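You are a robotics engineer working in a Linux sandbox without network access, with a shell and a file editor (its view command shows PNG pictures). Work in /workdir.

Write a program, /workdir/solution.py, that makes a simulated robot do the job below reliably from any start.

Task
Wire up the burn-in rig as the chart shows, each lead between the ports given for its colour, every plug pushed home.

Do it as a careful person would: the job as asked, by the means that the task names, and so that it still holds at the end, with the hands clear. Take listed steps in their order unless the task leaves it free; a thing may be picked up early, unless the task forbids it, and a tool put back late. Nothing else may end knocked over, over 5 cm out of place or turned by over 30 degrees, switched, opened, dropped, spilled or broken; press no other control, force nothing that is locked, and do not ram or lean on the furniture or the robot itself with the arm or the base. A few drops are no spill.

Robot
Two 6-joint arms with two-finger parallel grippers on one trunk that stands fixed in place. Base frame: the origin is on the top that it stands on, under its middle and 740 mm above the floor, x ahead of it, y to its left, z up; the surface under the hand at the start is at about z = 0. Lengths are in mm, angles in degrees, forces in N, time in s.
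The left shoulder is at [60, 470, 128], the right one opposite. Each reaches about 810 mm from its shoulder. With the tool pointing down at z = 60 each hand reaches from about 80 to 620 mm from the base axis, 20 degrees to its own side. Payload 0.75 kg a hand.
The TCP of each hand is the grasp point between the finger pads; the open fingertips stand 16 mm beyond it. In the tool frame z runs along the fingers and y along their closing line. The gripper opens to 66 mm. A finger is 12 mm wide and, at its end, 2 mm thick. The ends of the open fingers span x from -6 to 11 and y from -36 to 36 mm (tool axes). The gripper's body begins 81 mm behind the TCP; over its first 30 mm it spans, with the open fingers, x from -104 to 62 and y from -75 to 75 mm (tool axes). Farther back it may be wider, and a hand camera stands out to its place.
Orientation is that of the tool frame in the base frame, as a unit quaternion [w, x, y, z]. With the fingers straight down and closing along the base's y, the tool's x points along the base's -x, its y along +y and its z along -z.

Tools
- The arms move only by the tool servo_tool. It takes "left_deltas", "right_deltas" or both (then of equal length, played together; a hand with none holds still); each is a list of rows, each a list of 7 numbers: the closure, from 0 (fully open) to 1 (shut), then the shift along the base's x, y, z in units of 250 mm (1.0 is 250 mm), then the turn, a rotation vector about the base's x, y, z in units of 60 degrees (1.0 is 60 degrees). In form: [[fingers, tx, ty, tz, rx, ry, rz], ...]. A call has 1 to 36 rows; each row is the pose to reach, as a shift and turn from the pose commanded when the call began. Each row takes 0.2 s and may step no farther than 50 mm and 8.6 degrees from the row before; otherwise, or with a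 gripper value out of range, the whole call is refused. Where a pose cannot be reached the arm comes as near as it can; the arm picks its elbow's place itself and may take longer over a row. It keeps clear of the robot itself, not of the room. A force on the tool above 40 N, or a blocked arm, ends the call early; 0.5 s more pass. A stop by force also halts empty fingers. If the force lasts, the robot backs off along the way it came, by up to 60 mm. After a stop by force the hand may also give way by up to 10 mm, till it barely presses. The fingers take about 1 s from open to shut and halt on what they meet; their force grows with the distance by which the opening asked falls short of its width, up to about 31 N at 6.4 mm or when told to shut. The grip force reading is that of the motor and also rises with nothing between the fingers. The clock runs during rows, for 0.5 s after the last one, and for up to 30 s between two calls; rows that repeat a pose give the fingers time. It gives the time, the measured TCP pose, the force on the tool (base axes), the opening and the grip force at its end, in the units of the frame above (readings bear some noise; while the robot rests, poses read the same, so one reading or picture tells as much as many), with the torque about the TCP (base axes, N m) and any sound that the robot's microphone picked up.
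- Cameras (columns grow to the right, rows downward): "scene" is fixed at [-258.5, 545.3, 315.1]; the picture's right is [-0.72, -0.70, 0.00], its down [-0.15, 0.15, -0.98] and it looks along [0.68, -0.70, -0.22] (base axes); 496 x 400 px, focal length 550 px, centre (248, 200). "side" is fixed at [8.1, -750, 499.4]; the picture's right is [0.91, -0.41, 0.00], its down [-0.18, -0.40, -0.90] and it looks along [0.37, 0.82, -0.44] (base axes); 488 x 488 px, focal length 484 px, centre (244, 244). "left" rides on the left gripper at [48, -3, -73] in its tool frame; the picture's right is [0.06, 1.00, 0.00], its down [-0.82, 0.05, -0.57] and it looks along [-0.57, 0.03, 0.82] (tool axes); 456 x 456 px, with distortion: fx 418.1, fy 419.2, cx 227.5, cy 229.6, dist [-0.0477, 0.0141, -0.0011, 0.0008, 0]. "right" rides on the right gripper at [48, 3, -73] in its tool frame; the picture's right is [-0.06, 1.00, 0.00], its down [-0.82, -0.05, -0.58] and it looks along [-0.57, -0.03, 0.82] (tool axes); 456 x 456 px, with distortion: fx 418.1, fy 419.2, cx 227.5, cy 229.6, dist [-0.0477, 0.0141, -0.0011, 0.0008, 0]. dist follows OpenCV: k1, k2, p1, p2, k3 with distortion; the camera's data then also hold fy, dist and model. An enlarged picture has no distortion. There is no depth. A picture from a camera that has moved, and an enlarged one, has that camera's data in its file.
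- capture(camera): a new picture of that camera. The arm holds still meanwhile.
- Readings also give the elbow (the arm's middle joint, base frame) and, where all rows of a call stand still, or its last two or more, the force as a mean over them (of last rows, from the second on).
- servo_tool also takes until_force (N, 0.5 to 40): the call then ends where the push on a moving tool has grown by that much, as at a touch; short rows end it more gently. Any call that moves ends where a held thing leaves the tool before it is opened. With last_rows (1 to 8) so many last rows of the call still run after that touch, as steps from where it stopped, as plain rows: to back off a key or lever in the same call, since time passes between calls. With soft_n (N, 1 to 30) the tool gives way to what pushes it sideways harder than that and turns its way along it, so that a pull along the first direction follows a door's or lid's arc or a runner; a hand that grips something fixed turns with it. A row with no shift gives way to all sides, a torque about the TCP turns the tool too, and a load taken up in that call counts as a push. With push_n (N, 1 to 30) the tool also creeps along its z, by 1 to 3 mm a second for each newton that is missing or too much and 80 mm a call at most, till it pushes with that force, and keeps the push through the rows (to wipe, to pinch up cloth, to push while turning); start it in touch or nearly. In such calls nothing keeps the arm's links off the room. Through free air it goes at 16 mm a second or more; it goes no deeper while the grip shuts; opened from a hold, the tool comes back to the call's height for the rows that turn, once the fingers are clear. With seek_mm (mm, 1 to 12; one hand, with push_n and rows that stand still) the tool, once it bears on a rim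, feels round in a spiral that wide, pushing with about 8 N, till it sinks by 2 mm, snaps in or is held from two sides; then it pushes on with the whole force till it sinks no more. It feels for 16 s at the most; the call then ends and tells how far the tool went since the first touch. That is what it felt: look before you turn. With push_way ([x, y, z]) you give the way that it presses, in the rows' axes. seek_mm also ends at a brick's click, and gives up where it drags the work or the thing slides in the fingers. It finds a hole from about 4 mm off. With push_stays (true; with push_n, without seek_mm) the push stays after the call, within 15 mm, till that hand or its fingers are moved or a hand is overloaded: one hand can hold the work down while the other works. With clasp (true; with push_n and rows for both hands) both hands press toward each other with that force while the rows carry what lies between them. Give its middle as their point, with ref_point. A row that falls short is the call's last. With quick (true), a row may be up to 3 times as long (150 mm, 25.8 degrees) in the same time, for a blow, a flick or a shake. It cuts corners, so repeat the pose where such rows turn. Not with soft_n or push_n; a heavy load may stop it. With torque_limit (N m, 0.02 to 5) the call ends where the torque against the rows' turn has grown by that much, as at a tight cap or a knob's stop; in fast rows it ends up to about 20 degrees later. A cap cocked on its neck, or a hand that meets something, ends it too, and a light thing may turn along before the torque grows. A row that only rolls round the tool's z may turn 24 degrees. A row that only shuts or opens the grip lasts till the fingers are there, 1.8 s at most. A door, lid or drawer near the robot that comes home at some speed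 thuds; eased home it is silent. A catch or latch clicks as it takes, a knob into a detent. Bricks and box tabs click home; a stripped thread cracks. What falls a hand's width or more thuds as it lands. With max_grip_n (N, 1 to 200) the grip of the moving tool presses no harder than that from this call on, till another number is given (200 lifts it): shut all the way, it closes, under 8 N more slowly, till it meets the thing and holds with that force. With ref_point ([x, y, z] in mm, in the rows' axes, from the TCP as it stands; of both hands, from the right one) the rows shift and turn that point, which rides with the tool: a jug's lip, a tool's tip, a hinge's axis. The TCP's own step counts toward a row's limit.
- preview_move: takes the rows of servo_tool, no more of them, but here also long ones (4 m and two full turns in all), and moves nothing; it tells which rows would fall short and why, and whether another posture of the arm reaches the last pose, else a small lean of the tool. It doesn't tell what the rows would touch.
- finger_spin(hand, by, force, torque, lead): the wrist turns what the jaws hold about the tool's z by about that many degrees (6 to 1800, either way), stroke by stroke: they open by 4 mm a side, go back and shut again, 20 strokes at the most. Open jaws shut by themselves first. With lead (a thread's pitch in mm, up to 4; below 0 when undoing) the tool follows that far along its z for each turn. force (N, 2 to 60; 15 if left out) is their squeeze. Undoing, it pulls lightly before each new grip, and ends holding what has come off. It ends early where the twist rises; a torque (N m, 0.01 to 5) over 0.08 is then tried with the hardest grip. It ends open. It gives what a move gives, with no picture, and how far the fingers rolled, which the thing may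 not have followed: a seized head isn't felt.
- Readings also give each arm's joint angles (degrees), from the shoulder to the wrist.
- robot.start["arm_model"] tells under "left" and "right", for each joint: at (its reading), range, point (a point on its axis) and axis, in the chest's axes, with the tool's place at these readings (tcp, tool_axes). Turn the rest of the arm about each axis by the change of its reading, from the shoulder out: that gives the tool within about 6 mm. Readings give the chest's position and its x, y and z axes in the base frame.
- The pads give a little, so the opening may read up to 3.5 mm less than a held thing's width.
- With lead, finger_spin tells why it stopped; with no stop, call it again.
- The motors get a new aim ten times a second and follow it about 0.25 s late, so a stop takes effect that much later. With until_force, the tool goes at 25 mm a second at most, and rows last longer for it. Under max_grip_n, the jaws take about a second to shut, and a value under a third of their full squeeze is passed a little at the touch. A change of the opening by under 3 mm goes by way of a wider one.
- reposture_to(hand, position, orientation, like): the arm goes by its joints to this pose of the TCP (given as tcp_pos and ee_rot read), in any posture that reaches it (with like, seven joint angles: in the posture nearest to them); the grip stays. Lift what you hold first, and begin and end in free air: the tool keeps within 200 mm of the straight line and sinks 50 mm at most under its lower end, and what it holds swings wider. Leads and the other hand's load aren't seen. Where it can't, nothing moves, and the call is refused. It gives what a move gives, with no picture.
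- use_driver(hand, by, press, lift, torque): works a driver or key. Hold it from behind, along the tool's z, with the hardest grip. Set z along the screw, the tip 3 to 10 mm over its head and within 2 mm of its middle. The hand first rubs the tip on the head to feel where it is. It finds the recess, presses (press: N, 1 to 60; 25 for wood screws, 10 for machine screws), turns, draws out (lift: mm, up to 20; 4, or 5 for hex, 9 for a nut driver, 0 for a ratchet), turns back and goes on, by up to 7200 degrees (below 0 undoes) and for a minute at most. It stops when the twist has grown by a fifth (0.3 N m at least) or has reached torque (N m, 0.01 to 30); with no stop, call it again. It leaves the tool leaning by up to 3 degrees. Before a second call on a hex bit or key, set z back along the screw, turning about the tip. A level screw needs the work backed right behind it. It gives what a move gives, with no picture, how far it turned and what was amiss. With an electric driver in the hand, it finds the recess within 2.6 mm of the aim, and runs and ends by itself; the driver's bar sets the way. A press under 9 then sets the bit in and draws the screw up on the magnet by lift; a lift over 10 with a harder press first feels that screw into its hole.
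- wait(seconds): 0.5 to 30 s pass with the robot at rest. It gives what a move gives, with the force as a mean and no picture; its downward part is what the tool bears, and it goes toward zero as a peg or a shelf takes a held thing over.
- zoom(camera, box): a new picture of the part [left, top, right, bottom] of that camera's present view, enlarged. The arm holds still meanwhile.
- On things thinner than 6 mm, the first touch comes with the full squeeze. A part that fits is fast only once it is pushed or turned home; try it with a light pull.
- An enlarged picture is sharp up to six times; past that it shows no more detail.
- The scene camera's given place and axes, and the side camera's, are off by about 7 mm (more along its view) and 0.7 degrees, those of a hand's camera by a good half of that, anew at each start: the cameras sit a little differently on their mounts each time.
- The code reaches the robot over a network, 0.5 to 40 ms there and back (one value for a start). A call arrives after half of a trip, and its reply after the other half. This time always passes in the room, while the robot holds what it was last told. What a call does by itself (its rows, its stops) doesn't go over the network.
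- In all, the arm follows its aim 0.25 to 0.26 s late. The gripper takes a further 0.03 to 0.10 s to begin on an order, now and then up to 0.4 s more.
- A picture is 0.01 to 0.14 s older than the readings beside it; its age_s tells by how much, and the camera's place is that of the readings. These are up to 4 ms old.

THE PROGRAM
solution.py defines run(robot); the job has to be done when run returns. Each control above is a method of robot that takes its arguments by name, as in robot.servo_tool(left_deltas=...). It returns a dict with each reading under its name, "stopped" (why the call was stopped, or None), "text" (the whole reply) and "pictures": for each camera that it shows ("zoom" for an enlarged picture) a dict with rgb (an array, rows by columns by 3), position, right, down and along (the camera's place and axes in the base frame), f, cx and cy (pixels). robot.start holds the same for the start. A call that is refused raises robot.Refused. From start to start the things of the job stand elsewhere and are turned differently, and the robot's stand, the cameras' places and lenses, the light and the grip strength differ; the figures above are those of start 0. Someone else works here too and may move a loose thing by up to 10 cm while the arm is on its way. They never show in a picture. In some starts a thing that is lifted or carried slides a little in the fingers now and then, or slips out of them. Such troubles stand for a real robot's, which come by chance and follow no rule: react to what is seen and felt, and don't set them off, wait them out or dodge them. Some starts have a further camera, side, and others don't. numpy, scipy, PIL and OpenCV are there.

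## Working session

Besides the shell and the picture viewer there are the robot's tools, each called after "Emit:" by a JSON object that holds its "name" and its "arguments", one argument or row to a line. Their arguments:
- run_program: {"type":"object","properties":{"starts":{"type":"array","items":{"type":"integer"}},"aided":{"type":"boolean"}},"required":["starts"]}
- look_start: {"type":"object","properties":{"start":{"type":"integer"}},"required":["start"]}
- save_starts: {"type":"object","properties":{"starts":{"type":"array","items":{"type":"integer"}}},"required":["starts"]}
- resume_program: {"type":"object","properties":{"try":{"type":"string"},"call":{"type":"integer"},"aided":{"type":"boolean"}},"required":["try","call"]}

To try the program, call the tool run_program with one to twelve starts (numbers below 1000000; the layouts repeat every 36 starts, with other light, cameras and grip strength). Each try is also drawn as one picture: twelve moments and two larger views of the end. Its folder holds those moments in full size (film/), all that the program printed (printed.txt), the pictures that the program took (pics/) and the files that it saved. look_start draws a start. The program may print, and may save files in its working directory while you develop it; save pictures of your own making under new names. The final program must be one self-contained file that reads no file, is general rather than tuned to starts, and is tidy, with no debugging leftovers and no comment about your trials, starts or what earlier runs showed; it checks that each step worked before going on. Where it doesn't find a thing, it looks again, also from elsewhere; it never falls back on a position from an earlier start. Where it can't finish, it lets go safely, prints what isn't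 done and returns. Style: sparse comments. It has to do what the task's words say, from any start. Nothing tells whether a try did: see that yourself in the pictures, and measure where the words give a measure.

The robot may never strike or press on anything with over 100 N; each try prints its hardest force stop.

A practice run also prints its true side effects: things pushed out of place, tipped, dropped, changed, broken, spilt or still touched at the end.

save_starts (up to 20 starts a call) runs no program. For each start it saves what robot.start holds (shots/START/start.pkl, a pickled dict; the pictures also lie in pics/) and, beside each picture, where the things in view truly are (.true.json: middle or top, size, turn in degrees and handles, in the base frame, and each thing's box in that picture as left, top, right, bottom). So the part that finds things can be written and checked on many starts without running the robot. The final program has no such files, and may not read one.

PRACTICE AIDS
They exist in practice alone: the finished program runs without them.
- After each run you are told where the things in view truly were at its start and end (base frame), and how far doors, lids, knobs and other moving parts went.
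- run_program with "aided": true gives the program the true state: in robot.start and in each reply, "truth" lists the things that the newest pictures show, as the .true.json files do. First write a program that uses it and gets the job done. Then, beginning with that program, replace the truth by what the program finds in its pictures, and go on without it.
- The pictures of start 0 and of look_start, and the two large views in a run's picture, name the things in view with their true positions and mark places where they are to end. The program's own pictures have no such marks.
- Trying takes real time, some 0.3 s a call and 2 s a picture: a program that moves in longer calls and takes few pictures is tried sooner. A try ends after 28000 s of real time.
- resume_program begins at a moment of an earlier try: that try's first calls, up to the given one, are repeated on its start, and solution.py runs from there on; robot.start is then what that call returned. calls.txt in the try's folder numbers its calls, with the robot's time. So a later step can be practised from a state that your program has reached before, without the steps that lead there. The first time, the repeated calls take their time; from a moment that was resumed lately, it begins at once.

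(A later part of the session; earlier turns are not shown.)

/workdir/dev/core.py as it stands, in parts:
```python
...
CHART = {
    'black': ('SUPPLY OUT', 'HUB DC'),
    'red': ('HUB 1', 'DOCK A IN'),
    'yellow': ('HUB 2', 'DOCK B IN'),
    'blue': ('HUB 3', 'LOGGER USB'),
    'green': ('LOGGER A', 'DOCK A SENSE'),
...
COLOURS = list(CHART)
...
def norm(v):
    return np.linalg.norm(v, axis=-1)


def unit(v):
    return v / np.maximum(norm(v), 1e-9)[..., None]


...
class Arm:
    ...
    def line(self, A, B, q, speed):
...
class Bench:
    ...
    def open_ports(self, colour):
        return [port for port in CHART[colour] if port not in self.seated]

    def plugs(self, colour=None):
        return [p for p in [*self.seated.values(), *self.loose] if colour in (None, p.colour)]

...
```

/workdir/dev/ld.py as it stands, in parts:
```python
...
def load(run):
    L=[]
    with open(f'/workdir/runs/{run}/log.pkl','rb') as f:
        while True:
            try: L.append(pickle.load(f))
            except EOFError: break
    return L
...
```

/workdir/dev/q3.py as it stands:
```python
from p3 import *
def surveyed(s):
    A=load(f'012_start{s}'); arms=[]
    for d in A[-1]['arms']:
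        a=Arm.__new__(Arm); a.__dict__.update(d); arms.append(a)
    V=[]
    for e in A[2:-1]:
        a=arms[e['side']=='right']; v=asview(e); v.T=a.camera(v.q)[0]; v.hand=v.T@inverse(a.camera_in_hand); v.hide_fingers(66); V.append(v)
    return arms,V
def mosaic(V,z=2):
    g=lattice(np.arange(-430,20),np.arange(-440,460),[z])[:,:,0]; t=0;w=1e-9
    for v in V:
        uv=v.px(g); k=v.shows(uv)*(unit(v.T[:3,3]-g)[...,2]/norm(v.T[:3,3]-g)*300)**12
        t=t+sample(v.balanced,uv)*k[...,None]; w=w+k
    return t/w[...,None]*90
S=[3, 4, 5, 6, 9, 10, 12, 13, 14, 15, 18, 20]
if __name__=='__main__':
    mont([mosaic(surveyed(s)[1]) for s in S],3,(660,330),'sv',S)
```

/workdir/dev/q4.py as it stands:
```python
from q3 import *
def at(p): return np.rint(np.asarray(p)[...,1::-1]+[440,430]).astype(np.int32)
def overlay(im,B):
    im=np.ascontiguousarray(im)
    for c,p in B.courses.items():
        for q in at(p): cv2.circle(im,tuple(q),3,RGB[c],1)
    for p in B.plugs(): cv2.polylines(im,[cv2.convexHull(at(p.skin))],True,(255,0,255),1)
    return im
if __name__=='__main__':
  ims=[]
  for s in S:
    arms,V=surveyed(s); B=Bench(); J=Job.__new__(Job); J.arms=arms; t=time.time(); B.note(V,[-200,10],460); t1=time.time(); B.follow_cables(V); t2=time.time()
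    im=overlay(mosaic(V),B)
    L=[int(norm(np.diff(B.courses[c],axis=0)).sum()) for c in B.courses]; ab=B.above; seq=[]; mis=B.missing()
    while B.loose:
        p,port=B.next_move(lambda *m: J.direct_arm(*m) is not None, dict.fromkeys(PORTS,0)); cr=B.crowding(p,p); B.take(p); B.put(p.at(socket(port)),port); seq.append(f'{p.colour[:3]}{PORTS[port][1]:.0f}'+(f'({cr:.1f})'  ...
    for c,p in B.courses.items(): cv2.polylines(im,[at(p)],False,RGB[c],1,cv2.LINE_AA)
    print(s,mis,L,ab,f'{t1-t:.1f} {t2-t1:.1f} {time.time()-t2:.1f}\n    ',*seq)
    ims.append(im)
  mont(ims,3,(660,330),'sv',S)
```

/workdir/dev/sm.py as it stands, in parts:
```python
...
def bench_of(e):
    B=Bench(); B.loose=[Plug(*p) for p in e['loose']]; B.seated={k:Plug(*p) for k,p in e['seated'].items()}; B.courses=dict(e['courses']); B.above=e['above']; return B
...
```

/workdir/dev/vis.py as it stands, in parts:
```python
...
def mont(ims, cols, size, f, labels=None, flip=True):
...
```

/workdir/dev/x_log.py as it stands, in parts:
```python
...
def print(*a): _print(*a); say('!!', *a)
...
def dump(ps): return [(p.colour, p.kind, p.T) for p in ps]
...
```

```bash
cd /workdir; cat src/g_job.py; cat dev/x_log.py dev/mk.sh
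```

```text
def squared(plug, gap):
    """A plug in the hand's frame once the pads have closed on it, or None if they have closed on something else."""
    fits = [k for k, size in ((1, plug.width), (2, plug.height)) if -2 < gap - size < (-0.2 if 'usb' in plug.kind else 0.3)]
    if not fits:
        return None
    k = max(fits, key=lambda k: abs(plug.T[1, k]))
    ahead = unit(plug.T[:3, 0] * [1, 0, 1])
    side = Y * np.sign(-ahead[0])
    R = np.transpose([ahead, side, np.cross(ahead, side)]) @ turn(X * 90 * (k == 2 and 'usb' in plug.kind))
    return plug.at(pose(plug.middle * [1, 0, 1] - R @ plug.centre, R))


def takes(arm, grasp):
    return headroom(grasp.T, grasp.gap, 3) > -1 and arm.reaches(grasp.T, above(grasp.T))


def serves(arm, held, port):
    """Whether the arm can plug in what it holds like this."""
    T = socket(port) @ inverse(held.T)
    return (held.T[1, 1] > 0.7 and headroom(T, 25, 3) > 0
            and arm.reaches(moved(T, 6 * X), moved(T, [-45, 0, CARRY_Z - PORT_Z])))


def as_held(plug, grasp):
    return squared(plug.at(inverse(grasp.T) @ plug.T), (plug.height if plug.on_edge else plug.width) - 1)


class Job:
    BLOCKED = 2.2
    # what each hand's camera looks at to cover the bench: x, y, distance, lean, yaw
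    STATIONS = {'left': [(-90, 120, 300, 35, -25), (-210, 100, 360, 15, -35), (-190, 290, 360, 12, -10),
                         (-80, 290, 300, 30, 15)],
                'right': [(-90, -20, 300, 35, 25), (-220, -60, 360, 12, 20), (-220, -250, 360, 15, -40),
                          (-90, -290, 300, 28, -15), (-90, -150, 300, 30, 0)]}

    def __init__(self, robot):
        self.robot, self.bench = robot, Bench()
        self.arms = [Arm(robot, 'left'), Arm(robot, 'right')]
        self.out = list(self.arms)
        self.setbacks, self.doubts = dict.fromkeys(PORTS, 0), dict.fromkeys(PORTS, 0)
        self.surveyed, self.doubted = False, None

    def use(self, arm):
        """Take the other arm out of the way."""
        others, self.out = [a for a in self.out if a is not arm], list(self.arms)
        for other in others:
            other.travel(other.base @ pose([260, 390 * other.sign, 220], attitude(0)))
        self.out = [arm]

    def nearest(self, place):
        return sorted(self.arms, key=lambda arm: -arm.sign * carry(inverse(arm.base), place)[1])

    def view_from(self, arm, T, seated=False):
        arm.travel(T)
        view = arm.look()
        for plug in [] if seated else self.bench.seated.values():
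            view.hidden = view.hidden | view.covered(plug.skin, 2)
        return view

    def sweep(self, arm, stations, seated=False):
        """A picture for each station, from as near its direction as the arm can come."""
        self.use(arm)
        arm.closure, views = 0, []
        changes = sorted(product(range(0, 31, 6), range(-75, 76, 15)), key=lambda c: 2.5 * c[0] + abs(c[1]))
        for x, y, distance, lean, yaw in stations:
            poses = (arm.vantage(np.array([x, y, 5]), distance, lean + a, yaw + b) for a, b in changes)
            T = next((T for T in poses if T is not None), None)
            if T is not None:
                views.append(self.view_from(arm, T, seated))
        return views

    def begin(self):
        """Calibrate both arms against the rig, and their cameras against their fingers."""
        first = {arm: [arm.look(self.robot.start['pictures'][arm.side])] for arm in self.arms}
        for arm, views in first.items():
            for x, y, tilt in ((300, 150, 10), (260, 120, 20), (300, 220, 5), (340, 130, -5), (240, 180, 15)):
                if not arm.fixes:
                    arm.move(pose([x, y * arm.sign, 200], attitude(tilt)), hold=1)
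                    views.append(arm.look())
            if not arm.fixes:
                raise Trouble('the rig was not found')
        for arm, views in first.items():
            y = carry(arm.base, [400, 0, 0])[1] + arm.sign * np.array([130, 0, 150, 240, 190])
            for extra in (0, 12, -12):
                views += self.sweep(arm, zip((-60, -90, -150, -80, -40), y, (200, 300, 340, 280, 170),
                                             (52, 38, 25, 30, 25), arm.sign * np.array([-10, -35, 0, 25, -50]) + extra))
                if arm.find_fingers(views):
                    break

    def survey(self, shift=(0, 0, 0, 0, 0)):
        views = []
        for arm in sorted(self.arms, key=lambda a: a not in self.out):
            views += self.sweep(arm, np.add(self.STATIONS[arm.side], np.multiply(shift, [1, arm.sign, 1, 1, arm.sign])))
        self.bench.note(views, [-200, 10], 460)
        self.bench.follow_cables(views)
        self.surveyed = True
        return views

    def close_ups(self, arm, place, facing):
        """Three pictures of a place from directions far enough apart to show how high things lie."""
        self.use(arm)
        options = [(attitude(lean, yaw)[:, 2], yaw, arm.vantage(place, 175, lean, yaw))
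                   for lean in (8, 22, 35, 47, 58) for yaw in range(-120, 121, 20)]
        options = [o for o in options if o[2] is not None]
        if len(options) < 3:
            raise Trouble('it cannot be seen from close by')
        rays, yaws = np.array([o[0] for o in options]), np.array([o[1] for o in options])
        triples = np.array(list(combinations(range(len(options)), 3)))
        a, b, c = rays[triples.T]
        spread = norm(np.cross(b - a, c - a)) / norm(np.array([b - a, c - b, a - c])).max(0)
        merit = 4 * np.minimum(spread, 0.5) + rays[triples, 2].mean(1) * -1.5 - np.ptp(yaws[triples], axis=1) / 400
        merit += (rays[triples] @ attitude(25, facing)[:, 2]).max(1)
        chosen = sorted(triples[merit.argmax()], key=lambda k: yaws[k])
        if abs(yaws[chosen[0]] - facing) < abs(yaws[chosen[2]] - facing):
            chosen.reverse()
        arm.closure = 0
        views = [self.view_from(arm, options[k][2]) for k in chosen]
        self.bench.note(views, place, 100)
        return views

    def inspect(self, arm, plug):
        """The plug as it lies now, and what is around it."""
        place = plug.middle - 6 * plug.T[:3, 0]
        views = self.close_ups(arm, place, plug.yaw)
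        alike = [p for p in self.bench.loose if (p.colour, p.kind) == (plug.colour, plug.kind)]
        now = min(alike, key=lambda p: norm(p.middle - plug.middle), default=None)
        if now is None or norm(now.middle - plug.middle) > 25:
            raise Moved
        return now, Clutter(views, now.middle - 6 * now.T[:3, 0], self.bench.plugs())

    def direct_arm(self, plug, port):
        """An arm that can both take the plug and plug it in, if there is one."""
        for tilt, arm in product((25, 32, 15, 3), self.nearest((plug.middle + socket(port)[:3, 3]) / 2)):
            grasp = Grasp(plug.middle, plug.yaw, tilt)
            if takes(arm, grasp) and serves(arm, as_held(plug, grasp), port):
                return arm
        return None

    def step(self):
        """Bring one plug nearer to its port."""
        begun = any(len(self.bench.open_ports(p.colour)) == 1 for p in self.bench.loose)
        if not self.surveyed and (not begun or self.bench.missing()):
            self.survey()
            return
        plug, port = self.bench.next_move(lambda *move: self.direct_arm(*move) is not None, self.setbacks)
        arm = self.direct_arm(plug, port) or self.nearest(plug.middle)[0]
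        self.setbacks[port] += 0.5
        plug, clutter = self.inspect(arm, plug)
        if (self.direct_arm(plug, port) or arm) is arm:
            self.handle(arm, plug, port, clutter)

    def handle(self, arm, plug, port, clutter):
        """Plug it in if that can be done from here; else move it to where it can, by its body or by its cable."""
        tried, options = set(), []
        for grasp in clutter.grasps(plug):
            entry = moved(grasp.T, grasp.run * turn(Z * plug.yaw)[:, 0])
            if (grasp.yaw, grasp.tilt) not in tried and min(headroom(T, grasp.gap, 3) for T in (entry, grasp.T)) > -1:
                tried.add((grasp.yaw, grasp.tilt))
                if takes(arm, grasp):
                    direct = serves(arm, as_held(plug, grasp), port)
                    options.append((grasp.cost + 1.5 * (not direct), direct, grasp))
        _, direct, grasp = min(options, key=lambda o: o[0], default=(0, False, None))
        blocked = grasp is None or max(grasp.harm, self.bench.trapped(plug)) + self.doubts[port] > self.BLOCKED
        if (blocked or not direct) and not self.surveyed:
            self.survey()
        elif blocked:
            self.doubts[port] = min(self.doubts[port] - 1.2, 0)
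            self.tug(arm, plug)
        else:
            held = self.pick(arm, plug, port, grasp)
            if not (serves(arm, held, port) and self.plug_in(arm, held, port)):
                self.lay_down(arm, held, port)

    def descend(self, arm, T):
        way = T[:3, 2]
        near = moved(T, -14 * way)
        self.surveyed = False
        arm.move(near, speed=45)
        for _ in range(3):
            if abs(between(arm.hand, near)[:3] @ T[:3, 1]) < 0.9:
                break
            arm.arrive(near, way)
        arm.move(T, speed=18)
        if abs(between(arm.hand, T)[2]) > 1.2:
            arm.arrive(T, way, 3)

    def pick(self, arm, plug, port, grasp):
        """Take the plug. Gives it with its pose in the hand's frame."""
        ahead = turn(Z * plug.yaw)[:, 0]
        arm.closure = 1 - (grasp.gap + 14) / GAP
        view = self.view_from(arm, above(grasp.T))
        if self.doubted is None or norm(self.doubted.middle - plug.middle) > 2:
            now = plug.fitted([view], [3, 3, 0.3, 1, 1, 6])
            if now.match < 0.35 or now.fill < 0.4 or norm(now.middle - plug.middle) > 2.5:
                self.doubted = plug
                raise Moved
        arm.closure = 1 - grasp.gap / GAP
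        self.doubts[port] = self.BLOCKED + 0.1
        entry = moved(grasp.T, grasp.run * ahead)
        if grasp.run:
            arm.move(above(entry), speed=80)
        self.descend(arm, entry)
        if grasp.run:
            arm.move(grasp.T, speed=20)
        arm.grip(0)
        if arm.gap > plug.height and not squared(plug.at(inverse(arm.hand) @ plug.T), arm.gap):
            # a cable is caught too: take hold above it
            arm.grip(grasp.gap)
            arm.arrive(moved(grasp.T, 3.5 * Z), Z, 2)
            arm.grip(0)
        held = squared(plug.at(inverse(arm.hand) @ plug.T), arm.gap)
        if not held:
            raise Trouble(f'the fingers closed to {arm.gap} mm on the {plug.colour} plug')
        self.bench.take(plug)
        self.doubts[port] = 0
        clear = moved(arm.hand, -grasp.back * ahead + 1.5 * Z if grasp.back else -6 * ahead + 8 * Z)
        arm.move(clear, moved(clear, 28 * Z), speed=50)
        return held

    def in_hand(self, arm, held):
        """Look where the plug now sits in the fingers, and correct held by that. Gives the picture, or None if unsure."""
        if arm.gap < 6:
            raise Trouble(f'the {held.colour} plug slipped out of the fingers')
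        view = arm.look()
        view.hide_only_pads(arm.gap)
        fits = []
        for pitch, x, z in product((0, -14, 14), (0, 5, -5), (0, -4)):
            guess = held.at(view.hand @ held.shifted(np.array([x, 0, z, 0, pitch, 0])))
            fits.append(guess.fitted([view], [2, 0.5, 2, 1, 8, 1], (3, 1.5, 0.8)))
            if fits[0].match > 0.75:
                break
        plug = max(fits, key=lambda p: p.match + 0.1 * (p is fits[0]))
        if plug.match < 0.45:
            return None
        held.T = inverse(view.hand) @ plug.T
        return view

    def push(self, arm, held, mouth):
        """Put the tip in the mouth of a port and press until the plug snaps home. Says whether it did."""
        def hand_at(x):
            return moved(mouth, x * X) @ inverse(held.T)

        def tip():
            return carry(arm.hand @ held.T, held.tip * X) - mouth[:3, 3]

        for _ in range(5):
            arm.arrive(hand_at(-held.tip - 2), X)
            if abs(tip()[1:]).max() < 0.6:
                break
        arm.snapped = False
        arm.move(hand_at(4 - held.tip), speed=10, learn=False)
        for force in (3, 6, 9, 12, 15):
            before = tip()[0]
            if arm.snapped and before > held.tip - 0.5:
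                break
            arm.press(hand_at(min(before - held.tip + 4, 2)), force * X)
            if tip()[0] - before < 0.5 and (arm.snapped or before < 1 and force > 3):
                break
        return arm.snapped

    def plug_in(self, arm, held, port):
        """Says whether the plug is now home; if not, it is still in the hand."""
        def hand_at(x, z=0):
            return moved(socket(port), [x, 0, z]) @ inverse(held.T)

        mark = next(m for m in MARKS if m.name == port)
        arm.travel(hand_at(-45, CARRY_Z - PORT_Z), speed=120, above=CARRY_Z - 5)
        arm.move(hand_at(-held.tip - 24), hand_at(-held.tip - 14), speed=60, hold=1)
        for offset in ((0, 0, 0), (0, 0, 0.9), (0, 0, -0.9), (0, 1, 0), (0, -1, 0)):
            view = self.in_hand(arm, held)
            if view is None or headroom(hand_at(0), arm.gap, 0) < 0 or arm.posture(hand_at(3), elbow=25) is None:
                break
            mouth = moved(socket(port), offset)
            uv, score = mark.find(view, 10)
            if score > 0.7:
                steps = view.px(mark.place + mark.axes) - view.px(mark.place)
                mouth = moved(mouth, np.linalg.solve(steps.T, uv - view.px(mark.place)) @ mark.axes)
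            if self.push(arm, held, mouth):
                self.bench.put(held.at(socket(port)), port)
                self.let_go(arm)
                return True
            arm.move(hand_at(-held.tip - 14), speed=30, hold=1)
        arm.move(moved(arm.hand, [-15, 0, 25]), speed=60)
        return False

    def let_go(self, arm):
        """Ease off, open the fingers a little and draw them back."""
        if arm.closure == 1:
            arm.send([moved(arm.command, between(arm.command, arm.aim(arm.q, np.zeros(6))) * s) for s in (0.5, 1)])
            arm.grip(arm.gap + 9)
        T = arm.hand
        if T[2, 3] < 70:
            arm.move(moved(T, -16 * T[:3, 2]), above(T), speed=70)

    def lay_down(self, arm, held, port):
        """Lay the plug in a clear place, from where an arm can take it to its port. One on edge is tipped over."""
        rolls = (0,) if abs(held.T[1, 1]) > 0.7 else (54, 126)
        for plug in self.bench.places(held, port):
            poses = [plug.shifted(np.array([0, 0, 0, roll, 0, 0])) @ inverse(held.T) for roll in rolls]
            poses = [moved(T, Z * max(1.5, 1.5 - headroom(T, arm.gap + 9))) for T in poses]
            poses = [T for T in poses if T[2, 3] < 35 and arm.reaches(T, moved(T, CARRY_Z * Z))]
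            if poses and all(self.direct_arm(plug.at(moved(plug.T, [8, y, 0])), port) for y in (-15, 15)):
                break
        else:
            raise Trouble(f'there is no place to lay the {held.colour} plug')
        arm.travel(moved(poses[0], (CARRY_Z - 5) * Z), speed=120, above=CARRY_Z - 5)
        arm.move(moved(poses[0], 13 * Z), speed=90)
        arm.move(poses[0], speed=30)
        self.bench.put(plug)
        self.let_go(arm)

    def tug(self, near, plug):
        """Draw the plug out to a clearer place by its own cable."""
        arms = sorted(self.arms, key=lambda a: a is not near)
        for (place, heading, shift), arm, tilt, flip in product(self.bench.tugs(plug), arms, (3, 18), (0, 180)):
            pinch = Grasp(place, (heading + 90) % 180 - 90 + flip, tilt, -0.5, 15)
            end = moved(pinch.T, shift + 3 * Z)
            if takes(arm, pinch) and arm.reaches(end, above(end)) and headroom(end, pinch.gap) > 0:
                break
        else:
            raise Trouble(f'there is no way to get at the {plug.colour} plug')
        self.use(arm)
        arm.closure = 1 - pinch.gap / GAP
        arm.travel(above(pinch.T))
        self.descend(arm, pinch.T)
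        arm.grip(0)
        if not 0.5 < arm.gap < 3.3:
            raise Trouble(f'the fingers closed to {arm.gap} mm on the {plug.colour} cable')
        arm.move(moved(pinch.T, 3 * Z), end, speed=45)
        self.let_go(arm)
        self.survey()

    def check(self, ports):
        """Look at these ports; a plug that has worked loose in one is put in again. Says whether all were home."""
        for arm in sorted(self.arms, key=lambda a: a not in self.out):
            for port in (p for p in ports if self.nearest(socket(p)[:3, 3])[0] is arm):
                colour = next(c for c in COLOURS if port in CHART[c])
                home, y = Plug(colour, PORTS[port][0], socket(port)), PORTS[port][1]
                views = self.sweep(arm, [(-25, y, 190, 15, -30 * arm.sign), (-15, y, 190, 42, 10 * arm.sign)], seated=True)
                guesses = [home.T, *(moved(home.T, [-4, 0, 0, 0, -pitch, yaw]) for pitch in (0, 9) for yaw in (0, -15, 15))]
                fits = [home.at(T).fitted(views, [3, 2, 2, 3, 6, 8]) for T in guesses]
                plug = max(fits, key=lambda p: p.match + 0.05 * (p is fits[0]))
                self.bench.seated.pop(port, None)
                if plug.match > 0.5 and plug.T[0, 3] > -1.3 and norm(plug.tail[1:] - home.tail[1:]) < 4:
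                    self.bench.seated[port] = home
                elif plug.match > 0.5:
                    self.bench.loose.append(plug)
                    self.handle(arm, plug, port, Clutter(views, plug.middle, self.bench.plugs()))
                    return False
        return all(port in self.bench.seated for port in ports)

    def search(self, attempt):
        """Look for plugs that are unaccounted for: in their ports, from elsewhere, and at each lump of their colour."""
        if self.check([port for port in PORTS if port not in self.bench.seated]) or not self.bench.missing():
            return
        views = self.survey([(0, 0, 0, 0, 0), (45, -40, -50, 20, 15), (-70, 70, 40, 0, -20)][attempt % 3])
        for colour in self.bench.missing():
            for place in blobs(views, colour, [-200, 10], 460)[:3]:
                if colour in self.bench.missing():
                    self.close_ups(self.nearest(place)[0], place, 60 * (attempt % 3 - 1))

    def recover(self):
        """Put down whatever a hand still holds."""
        self.surveyed = False
        for arm in self.arms:
            if arm.closure == 1 and arm.gap > 0.5 and headroom(arm.hand, arm.gap) > 8:
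                T = moved(arm.hand, min(-70 - arm.hand[0, 3], 0) * X)
                with suppress(Trouble, self.robot.Refused):
                    arm.move(T, moved(T, (6 - headroom(T, arm.gap + 9)) * Z), speed=50)
            with suppress(Trouble, self.robot.Refused):
                self.let_go(arm)

    def run(self):
        """Says whether every plug was seen to be home in the end."""
        self.begin()
        searches = 0
        for _ in range(90):
            try:
                if self.bench.loose or not self.bench.courses and not self.surveyed:
                    self.step()
                elif self.bench.missing() and searches < 9:
                    searches += 1
                    self.search(searches - 1)
                elif self.check(list(filter(self.bench.seated.get, PORTS))):
                    return not self.bench.missing()
            except Moved:
                continue
            except (Trouble, self.robot.Refused) as trouble:
                print('Trying again:', trouble)
                self.recover()
        return False


def run(robot):
    job, done = Job(robot), False
    try:
        done = job.run()
        job.use(None)
    except (Trouble, robot.Refused) as trouble:
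        print('Stopped:', trouble)
        job.recover()
    if not done:
        todo = [f'{colour} lead to {port}' for colour in COLOURS for port in job.bench.open_ports(colour)]
        print('Not done:', ', '.join(todo) or 'the last check of the plugs')


import pickle, time, traceback
np.set_printoptions(linewidth=200, suppress=True, precision=1)
_N = [0]; _T0 = time.time(); _CLK = [0]; _JOB = []
def keep(tag, view=None, **kw):
    if view is not None:
        kw.update({k: view.__dict__[k] for k in ('size', 'f', 'c', 'dist', 'T', 'hand', 'q', 'reported')}, rgb=view.rgb.astype(np.uint8))
    with open('log.pkl', 'ab') as f: pickle.dump(dict(tag=tag, **kw), f)
def say(*a):
    with open('say.txt', 'a') as f: _print(f'[{_CLK[0]:.0f}s v{_N[0] - 1}]', *a, file=f)
_print = print
def print(*a): _print(*a); say('!!', *a)
def show(p): return f"{p.colour} {p.kind} {p.middle.round(1).tolist()} y{p.yaw:.0f} r{np.degrees(np.arctan2(p.T[2,1],p.T[2,2])):.0f} p{np.degrees(np.arcsin(p.T[2,0])):.0f} m{p.match:.2f} f{p.fill:.2f}"
def brief(p): return f"{p.colour[:3]}{p.kind[-1]}({p.middle[0]:.0f},{p.middle[1]:.0f},{p.yaw:.0f}{',EDGE' * bool(p.on_edge)}{f',m{p.match:.2f}' * bool(p.match < .7)})"
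def gshow(g): return g and f"tilt {g.tilt} yaw {g.yaw:.0f} low {g.low:.1f} gap {g.gap} run {g.run} back {g.back} cost {g.cost:.1f} harm {g.harm:.1f}"
def dump(ps): return [(p.colour, p.kind, p.T) for p in ps]
def hook(cls, name, before=None, after=None):
    f = getattr(cls, name, None)
    if f is None: return
    def g(self, *a, **k):
        if before: before(self, *a, **k)
        try: r = f(self, *a, **k)
        except Moved:
            if name in ('inspect', 'pick'): say('!! moved in', name)
            raise
        if after: after(self, r, *a, **k)
        return r
    setattr(cls, name, g)
def _look(self, v, *a, **k):
    v.n = _N[0]; keep('view', v, n=_N[0], gap=self.gap, side=self.side, seated=dump(_JOB[0].bench.seated.values())); _N[0] += 1
hook(Job, '__init__', after=lambda s, r, *a: _JOB.append(s))
hook(Arm, 'look', after=_look)
def _sent(self, r, *a, **k):
    _CLK[0] = self.reply['clock']
    extra = [t for t in self.reply['text'].split('\n') if t and not t.startswith(('left', 'right', 'chest', 'clock', 'truth'))]
    if extra or self.reply['stopped']: say('  text', self.reply['stopped'], extra)
    if norm(self.force) > 30: say('  force', self.force)
    if time.time() - _T0 > 4500: raise SystemExit('too long')
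hook(Arm, 'send', after=_sent)
hook(Arm, 'find_fingers', after=lambda s, r, *a: r or say('!! fingers', r))
hook(Arm, 'grip', after=lambda s, r, gap, **k: gap or say('  grip', s.gap, 'low', carry(s.hand, [TIP_BACK, 0, TIP_Z])[2].round(1)))
_H = [None, None]
hook(Arm, 'press', after=lambda s, r, T, F: say('  press', norm(F), between(socket(_H[1]), s.hand @ _H[0].T), s.force))
def _arms(s): keep('arms', arms=[{k: v for k, v in a.__dict__.items() if k not in ('robot', 'reply')} for a in s.arms])
hook(Job, 'begin', after=lambda s, r: (say('begin', s.arms[0].x[:3]), _arms(s)))
def _surv(s, r, *a):
    say('survey', *map(brief, s.bench.loose), *(['!! missing', s.bench.missing()] if s.bench.missing() else []))
    keep('survey', n=_N[0] - 1, views=[v.n for v in r], loose=dump(s.bench.loose), seated=dict(zip(s.bench.seated, dump(s.bench.seated.values()))), courses=s.bench.courses, above=s.bench.above)
hook(Job, 'survey', after=_surv)
hook(Clutter, '__init__', after=lambda s, r, views, *a: setattr(s, 'views', views))
def _handle(s, arm, plug, port, c):
    say('HANDLE', arm.side, show(plug), port, f'trap {s.bench.trapped(plug):.1f} real {time.time() - _T0:.0f}')
    keep('clutter', n=_N[0] - 1, views=[v.n for v in c.views], points=c.points, colours=c.colours, plugs=dump(c.plugs), target=c.plugs.index(plug))
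hook(Job, 'handle', before=_handle)
hook(Job, 'inspect')
hook(Job, 'pick', before=lambda s, arm, plug, port, g: say('  pick', gshow(g)))
hook(Job, 'descend', after=lambda s, r, arm, T, *a: say('  down', T[:3, 3], between(T, arm.hand), arm.force))
def _inh0(s, arm, held): _H[0] = held; held.was = held.T
def _inh(s, r, arm, held):
    d = between(np.eye(4), inverse(held.was) @ held.T)
    say('  in hand', d, '!! unsure' * (r is None), '!! slid' * bool(norm(d[:3]) > 3))
    keep('inhand', n=_N[0] - 1, colour=held.colour, kind=held.kind, before=held.was, after=held.T)
hook(Job, 'in_hand', before=_inh0, after=_inh)
def _pin(s, arm, held, port): _H[:] = held, port
hook(Job, 'push', after=lambda s, r, *a: r or say('  !! push failed'))
hook(Job, 'plug_in', before=_pin, after=lambda s, r, arm, held, port: say('  SEATED' if r else '  !! NOT SEATED', port, len(s.bench.seated)))
hook(Job, 'lay_down', after=lambda s, r, *a: say('  LAY', brief(s.bench.loose[-1]), f'crowding {s.bench.crowding(s.bench.loose[-1], s.bench.loose[-1]):.1f}'))
hook(Job, 'tug', before=lambda s, arm, plug, *a: say('  TUG'))
hook(Job, 'check', before=lambda s, ports: say('check', len(ports)), after=lambda s, r, *a: say('checked', r))
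hook(Job, 'search', before=lambda s, k: say('!! search', k))
_run = run
def run(robot):
    try: _run(robot)
    except SystemExit: say('!! too long')
    except BaseException:
        say('!!', traceback.format_exc()); raise
    say('END real', round(time.time() - _T0))
#!/bin/bash
# usage: mk.sh experiment.py
cd /workdir; cat src/[a-y]_*.py > dev/core.py; cat dev/core.py "$@" > solution.py; python3 -m py_compile solution.py
```

```bash
cd /workdir; cat dev/all36.py dev/sm.py dev/ld.py dev/cache36.py dev/lg.sh; ls runs | tr '\n' ' '
```

```text
from sm import *
import glob,os
def first(s):
    """arms, views of the first survey of layout s"""
    for r in ('015','014','013'):
        if os.path.exists(f'/workdir/runs/{r}_start{s}'):
            A=[]
            with open(f'/workdir/runs/{r}_start{s}/log.pkl','rb') as f:
                while not A or A[-1]['tag']!='survey': A.append(pickle.load(f))
            L={e['n']:e for e in A if e['tag']=='view'}; arms=[]
            for d in [e for e in A if e['tag']=='arms'][0]['arms']:
                a=Arm.__new__(Arm); a.__dict__.update(d); arms.append(a)
            return arms,[opened(L[n]) for n in A[-1]['views']]
    return surveyed(s)
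if __name__=='__main__':
    ims=[];SS=list(map(int,sys.argv[1:]))
    for s in SS:
        arms,V=first(s); ims.append(mosaic(V,3)[50:,90:-70][::-1,::-1]*1.2)
    mont(ims,3,(630,340),'sv',SS)
"""sm.py RUN [n...]: mosaics of the surveys"""
from q4 import *
def surveys(run):
    A=load(run); L={e['n']:e for e in A if e['tag']=='view'}
    return L,{e['n']:e for e in A if e['tag']=='survey'},A
def bench_of(e):
    B=Bench(); B.loose=[Plug(*p) for p in e['loose']]; B.seated={k:Plug(*p) for k,p in e['seated'].items()}; B.courses=dict(e['courses']); B.above=e['above']; return B
def pic(L,e,over=True):
    im=np.ascontiguousarray(mosaic([opened(L[n]) for n in e['views']],4))
    if over:
        for p in bench_of(e).loose: cv2.polylines(im,[cv2.convexHull(at(p.skin))],True,(255,0,255),1)
    return im[70:,110:-90][::-1,::-1]
if __name__=='__main__':
    ims=[];lab=[]
    for a in sys.argv[1:]:
        run,*ns=a.split(':'); L,S_,_=surveys(run)
        for n in (map(int,ns[0].split(',')) if ns else S_):
            ims.append(pic(L,S_[n])); lab.append(f'{run[9:]} v{n}')
    mont(ims,3,(630,342),'sv',lab)
import pickle, sys, numpy as np
sys.path.insert(0,'/workdir/dev')
from core import *
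from vis import mont
np.set_printoptions(linewidth=200, suppress=True, precision=2)
def load(run):
    L=[]
    with open(f'/workdir/runs/{run}/log.pkl','rb') as f:
        while True:
            try: L.append(pickle.load(f))
            except EOFError: break
    return L
def asview(e):
    v=View.__new__(View); v.__dict__.update(e); v.rgb=e['rgb'].astype(np.float32)
    v.grey=cv2.GaussianBlur(v.rgb[..., :2].mean(2), (0, 0), 0.6); v.fingers=v.hidden=np.zeros(v.grey.shape,bool)
    return v
RGB=dict(black=(0,0,0),red=(255,0,0),yellow=(255,220,0),blue=(0,60,255),green=(0,200,0),white=(255,255,255))
def painted(v):
    im=np.full(v.rgb.shape,128.)
    for c,p in v.paints.items(): im+=p[...,None]*(np.array(RGB[c])-128)
    im[v.hidden]=(90,60,90)
    return im
def opened(e):
    v=asview(e);v.hide_fingers(e.get('gap',66));return v
from all36 import *
from multiprocessing import Pool
def one(s):
    arms,V=first(s); B=Bench(); B.note(V,[-200,10],460)
    return s,[(p.colour,p.kind,p.T) for p in B.loose],B.missing(),[(p.colour,round(p.match,2),round(p.fill,2)) for p in B.loose if p.match*p.fill<.6]
if __name__=='__main__':
    R=Pool(2).map(one,range(36)); pickle.dump({r[0]:r[1] for r in R},open('plugs36.pkl','wb'))
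    for r in R:
        if r[2] or r[3]: print(r[0],r[2],[(a,float(b),float(c)) for a,b,c in r[3]])
#!/bin/bash
# lg.sh RUN from to
awk -v a=${2:-0} -v b=${3:-99999} '{t=substr($1,2)+0} t>=a && t<=b' /workdir/runs/$1/say.txt | sed "s/, 'stops so far[^']*'//; s/(the readings are.*//; s/; the commanded pose.*//" | grep -v "press\|in hand \[[^!]*$\|text None \['stops\|text None \['heard: snap'\]\|  down " | cut -c1-200 | uniq -f2
003_start0 004_start0 004_start1 005_start0 005_start1 005_start17 005_start7 006_start0 006_start1 006_start2 007_start0 008_start0 009_start11 009_start16 009_start19 009_start2 009_start30 009_start8 010_start0 011_start0 011_start2 011_start8 012_start10 012_start12 012_start13 012_start14 012_start15 012_start18 012_start20 012_start3 012_start4 012_start5 012_start6 012_start9 013_start0 013_start10 013_start12 013_start18 013_start2 013_start21 013_start22 013_start23 013_start24 013_start3 013_start5 013_start6 014_start1 014_start11 014_start16 014_start17 014_start19 014_start25 014_start26 014_start7 014_start8 015_start27 015_start28 015_start29 015_start30 015_start31 015_start32 015_start33 015_start34 015_start35 
```

```bash
cd /workdir/dev; python3 all36.py 0 2 3 10 16 23 25 30 33
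```

```text
(no output)
```

View /workdir/v/sv.png

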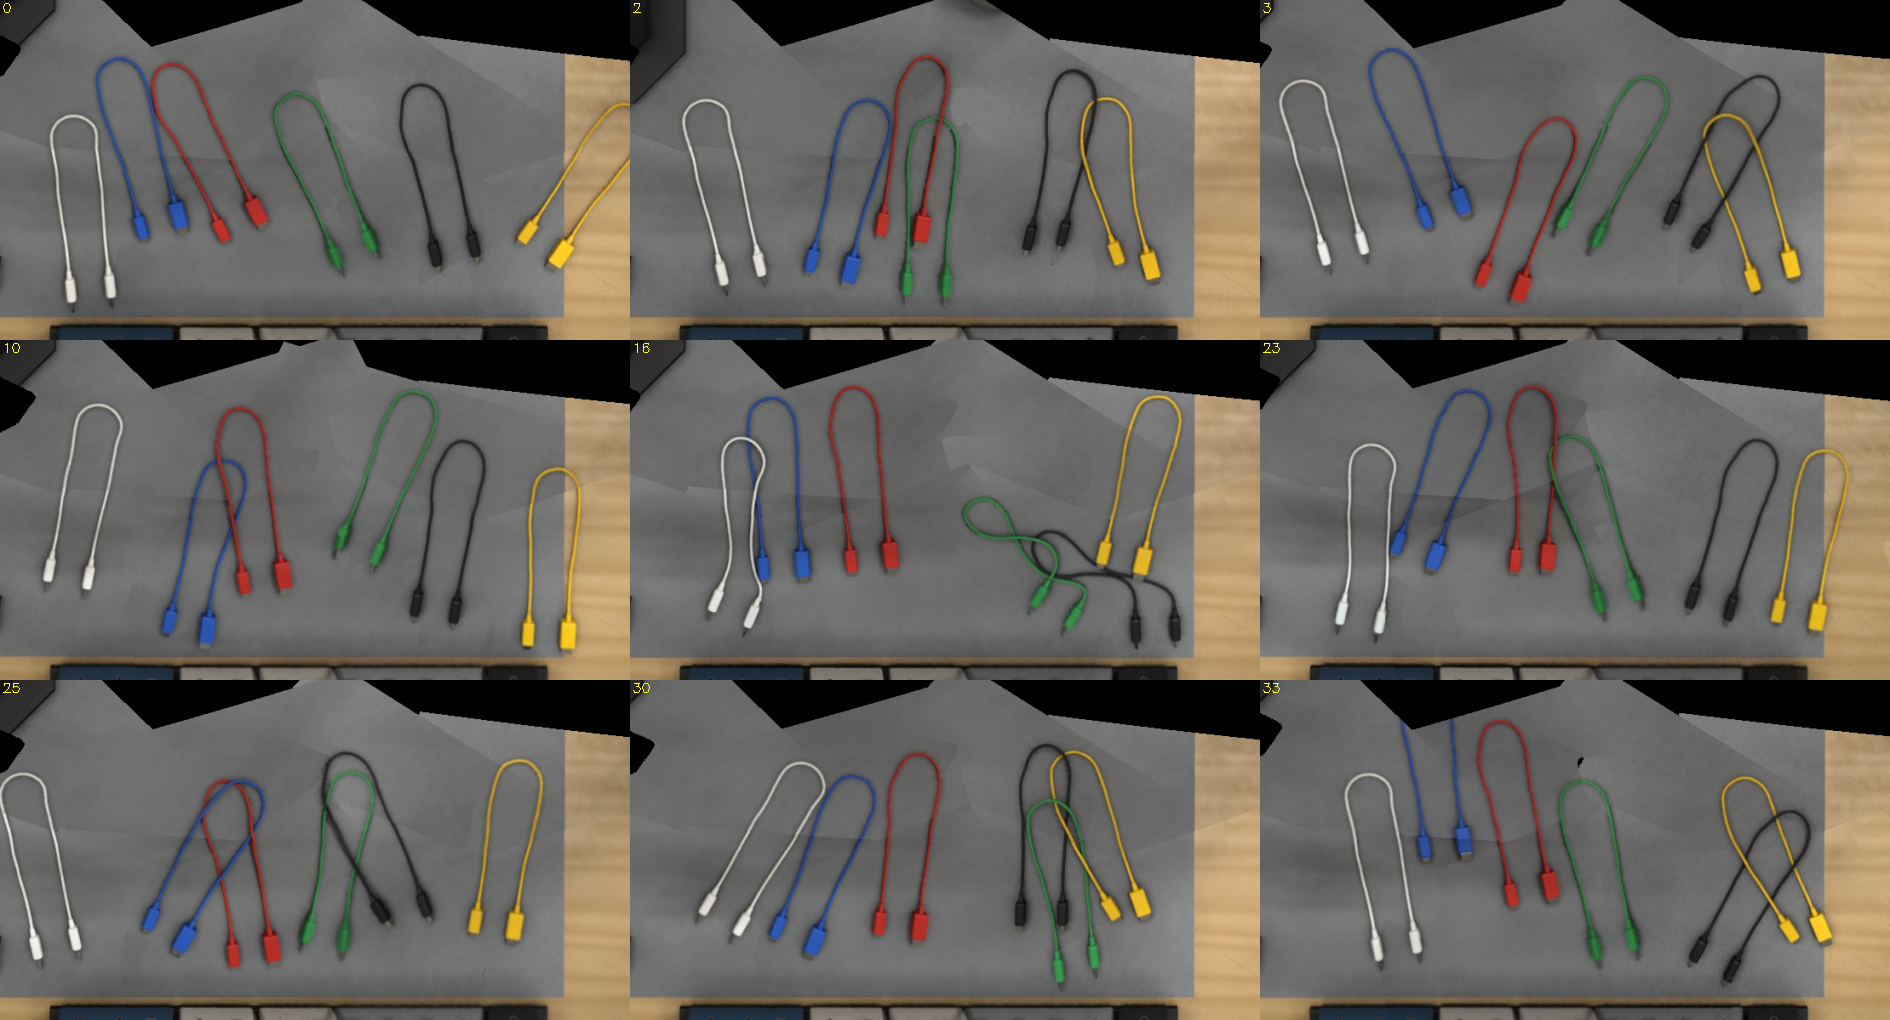

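```bash
cd /workdir/dev; cat q4.py; cat > r1.py <<'E'
from sm import *
import glob
D=[]
for r in sorted(glob.glob('/workdir/runs/013_*')):
    run=r.split('/')[-1]; A=[e for e in load(run) if e['tag']=='survey']
    D.append((run,[{k:e[k] for k in ('n','loose','seated','courses','above')} for e in A]))
pickle.dump(D,open('surv13.pkl','wb'))
E
python3 r1.py; cat > r2.py <<'E'
from sm import *
D=pickle.load(open('surv13.pkl','rb'))
ims={c:np.full((330,700,3),128,np.uint8) for c in COLOURS}
def px(P): return np.c_[350-P[:,1],-P[:,0]].astype(np.int32)
for run,A in D:
    for e0,e1 in zip(A,A[1:]):
        for c in COLOURS:
            if all(p in e1['seated'] for p in CHART[c]) and not all(p in e0['seated'] for p in CHART[c]) and c in e0['courses']:
                pinned=any(b==c for a,b in e0['above'])
                cv2.polylines(ims[c],[px(e1['courses'][c])],False,(255,0,255) if pinned else RGB[c],1,cv2.LINE_AA)
                cv2.line(ims[c],*px(np.array([e0['courses'][c][19],e1['courses'][c][19]])).tolist(),(90,90,90),1)
mont(list(ims.values()),3,(630,297),'sv',COLOURS)
E
python3 r2.py
```

```text
from q3 import *
def at(p): return np.rint(np.asarray(p)[...,1::-1]+[440,430]).astype(np.int32)
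def overlay(im,B):
    im=np.ascontiguousarray(im)
    for c,p in B.courses.items():
        for q in at(p): cv2.circle(im,tuple(q),3,RGB[c],1)
    for p in B.plugs(): cv2.polylines(im,[cv2.convexHull(at(p.skin))],True,(255,0,255),1)
    return im
if __name__=='__main__':
  ims=[]
  for s in S:
    arms,V=surveyed(s); B=Bench(); J=Job.__new__(Job); J.arms=arms; t=time.time(); B.note(V,[-200,10],460); t1=time.time(); B.follow_cables(V); t2=time.time()
    im=overlay(mosaic(V),B)
    L=[int(norm(np.diff(B.courses[c],axis=0)).sum()) for c in B.courses]; ab=B.above; seq=[]; mis=B.missing()
    while B.loose:
        p,port=B.next_move(lambda *m: J.direct_arm(*m) is not None, dict.fromkeys(PORTS,0)); cr=B.crowding(p,p); B.take(p); B.put(p.at(socket(port)),port); seq.append(f'{p.colour[:3]}{PORTS[port][1]:.0f}'+(f'({cr:.1f})' if cr>.5 else ''))
    for c,p in B.courses.items(): cv2.polylines(im,[at(p)],False,RGB[c],1,cv2.LINE_AA)
    print(s,mis,L,ab,f'{t1-t:.1f} {t2-t1:.1f} {time.time()-t2:.1f}\n    ',*seq)
    ims.append(im)
  mont(ims,3,(660,330),'sv',S)
```

View /workdir/v/sv.png

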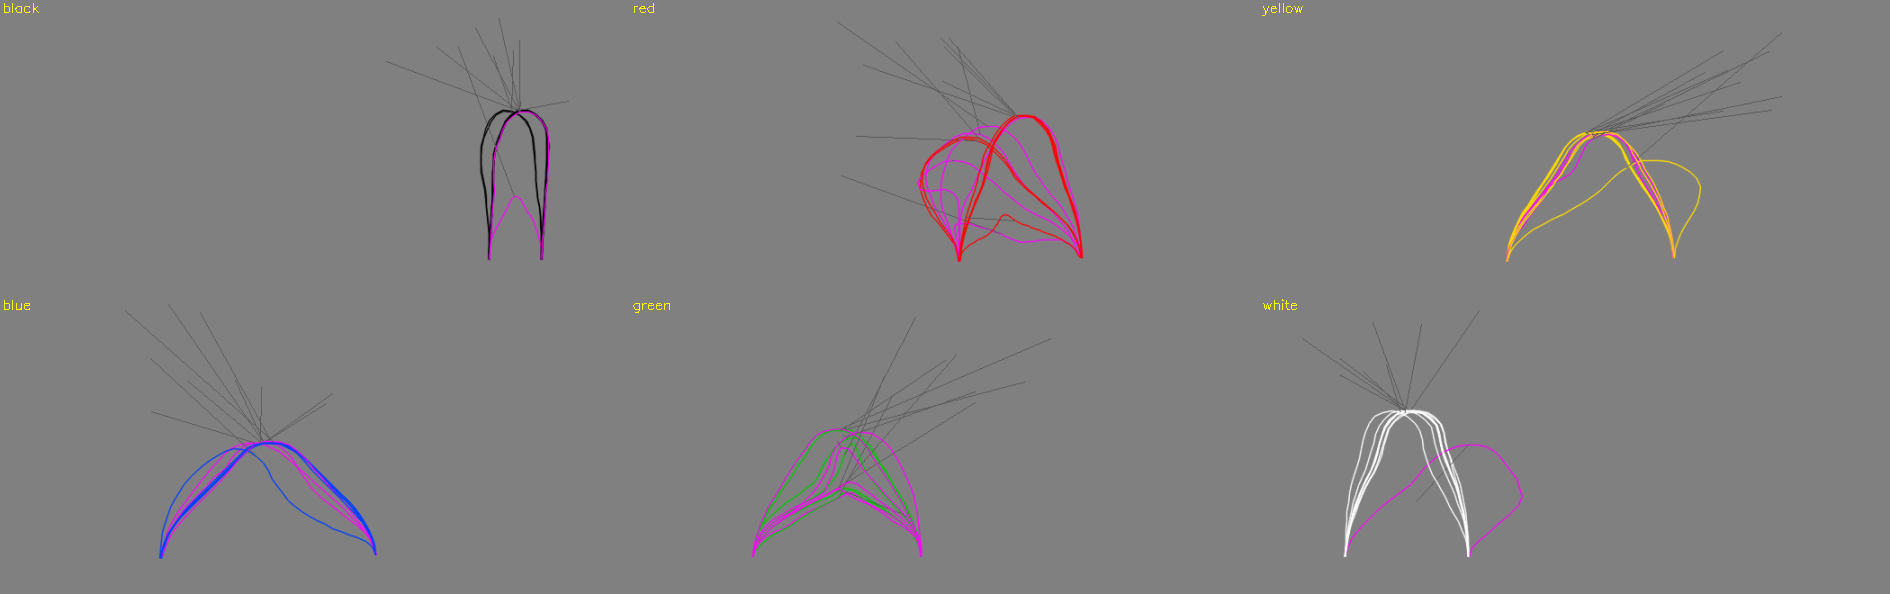

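```bash
cd /workdir/dev; cat > r3.py <<'E'
from sm import *
D=pickle.load(open('surv13.pkl','rb'))
def px(P): return np.c_[350-P[:,1],330+P[:,0]].astype(np.int32)
def arch(a,b,side):
    mid,half=(a+b)/2,(b-a)/2
    n=unit(half[::-1]*[1,-1]); n*=np.sign(n@(side-mid))
    u=np.linspace(-1,1,200)[:,None]
    return mid+u*half+n*np.sqrt(max(178**2-half@half,0))*(1-abs(u)**(1+130/norm(half)))
ims=[];lab=[]
for run,A in D:
    for e0,e1 in zip(A,A[1:]):
        B0,B1=bench_of(e0),bench_of(e1)
        for c in COLOURS:
            P0,P1=B0.plugs(c),B1.plugs(c)
            if len(P0)==len(P1)==2 and B1.open_ports(c) and any(min(norm(p.middle-q.middle) for q in P0)>70 for p in P1 if p.middle[2]<19) and e1['n']<140:
                im=np.full((330,700,3),128,np.uint8)
                for o,cc in e1['courses'].items(): cv2.polylines(im,[px(cc)],False,RGB[o],3 if o==c else 1,cv2.LINE_AA)
                cv2.polylines(im,[px(e0['courses'][c])],False,(170,170,170),2,cv2.LINE_AA)
                cv2.polylines(im,[px(arch(P1[0].tail[:2],P1[1].tail[:2],e0['courses'][c][19]))],False,(255,0,255),1,cv2.LINE_AA)
                for p in B1.plugs(): cv2.polylines(im,[px(p.spine)],False,RGB[p.colour],9)
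                ims.append(im);lab.append(f'{run[9:]} v{e1["n"]}')
print(len(ims)); mont(ims[:20],4,(470,222),'sv',lab[:20])
E
python3 r3.py
```

```text
18
```

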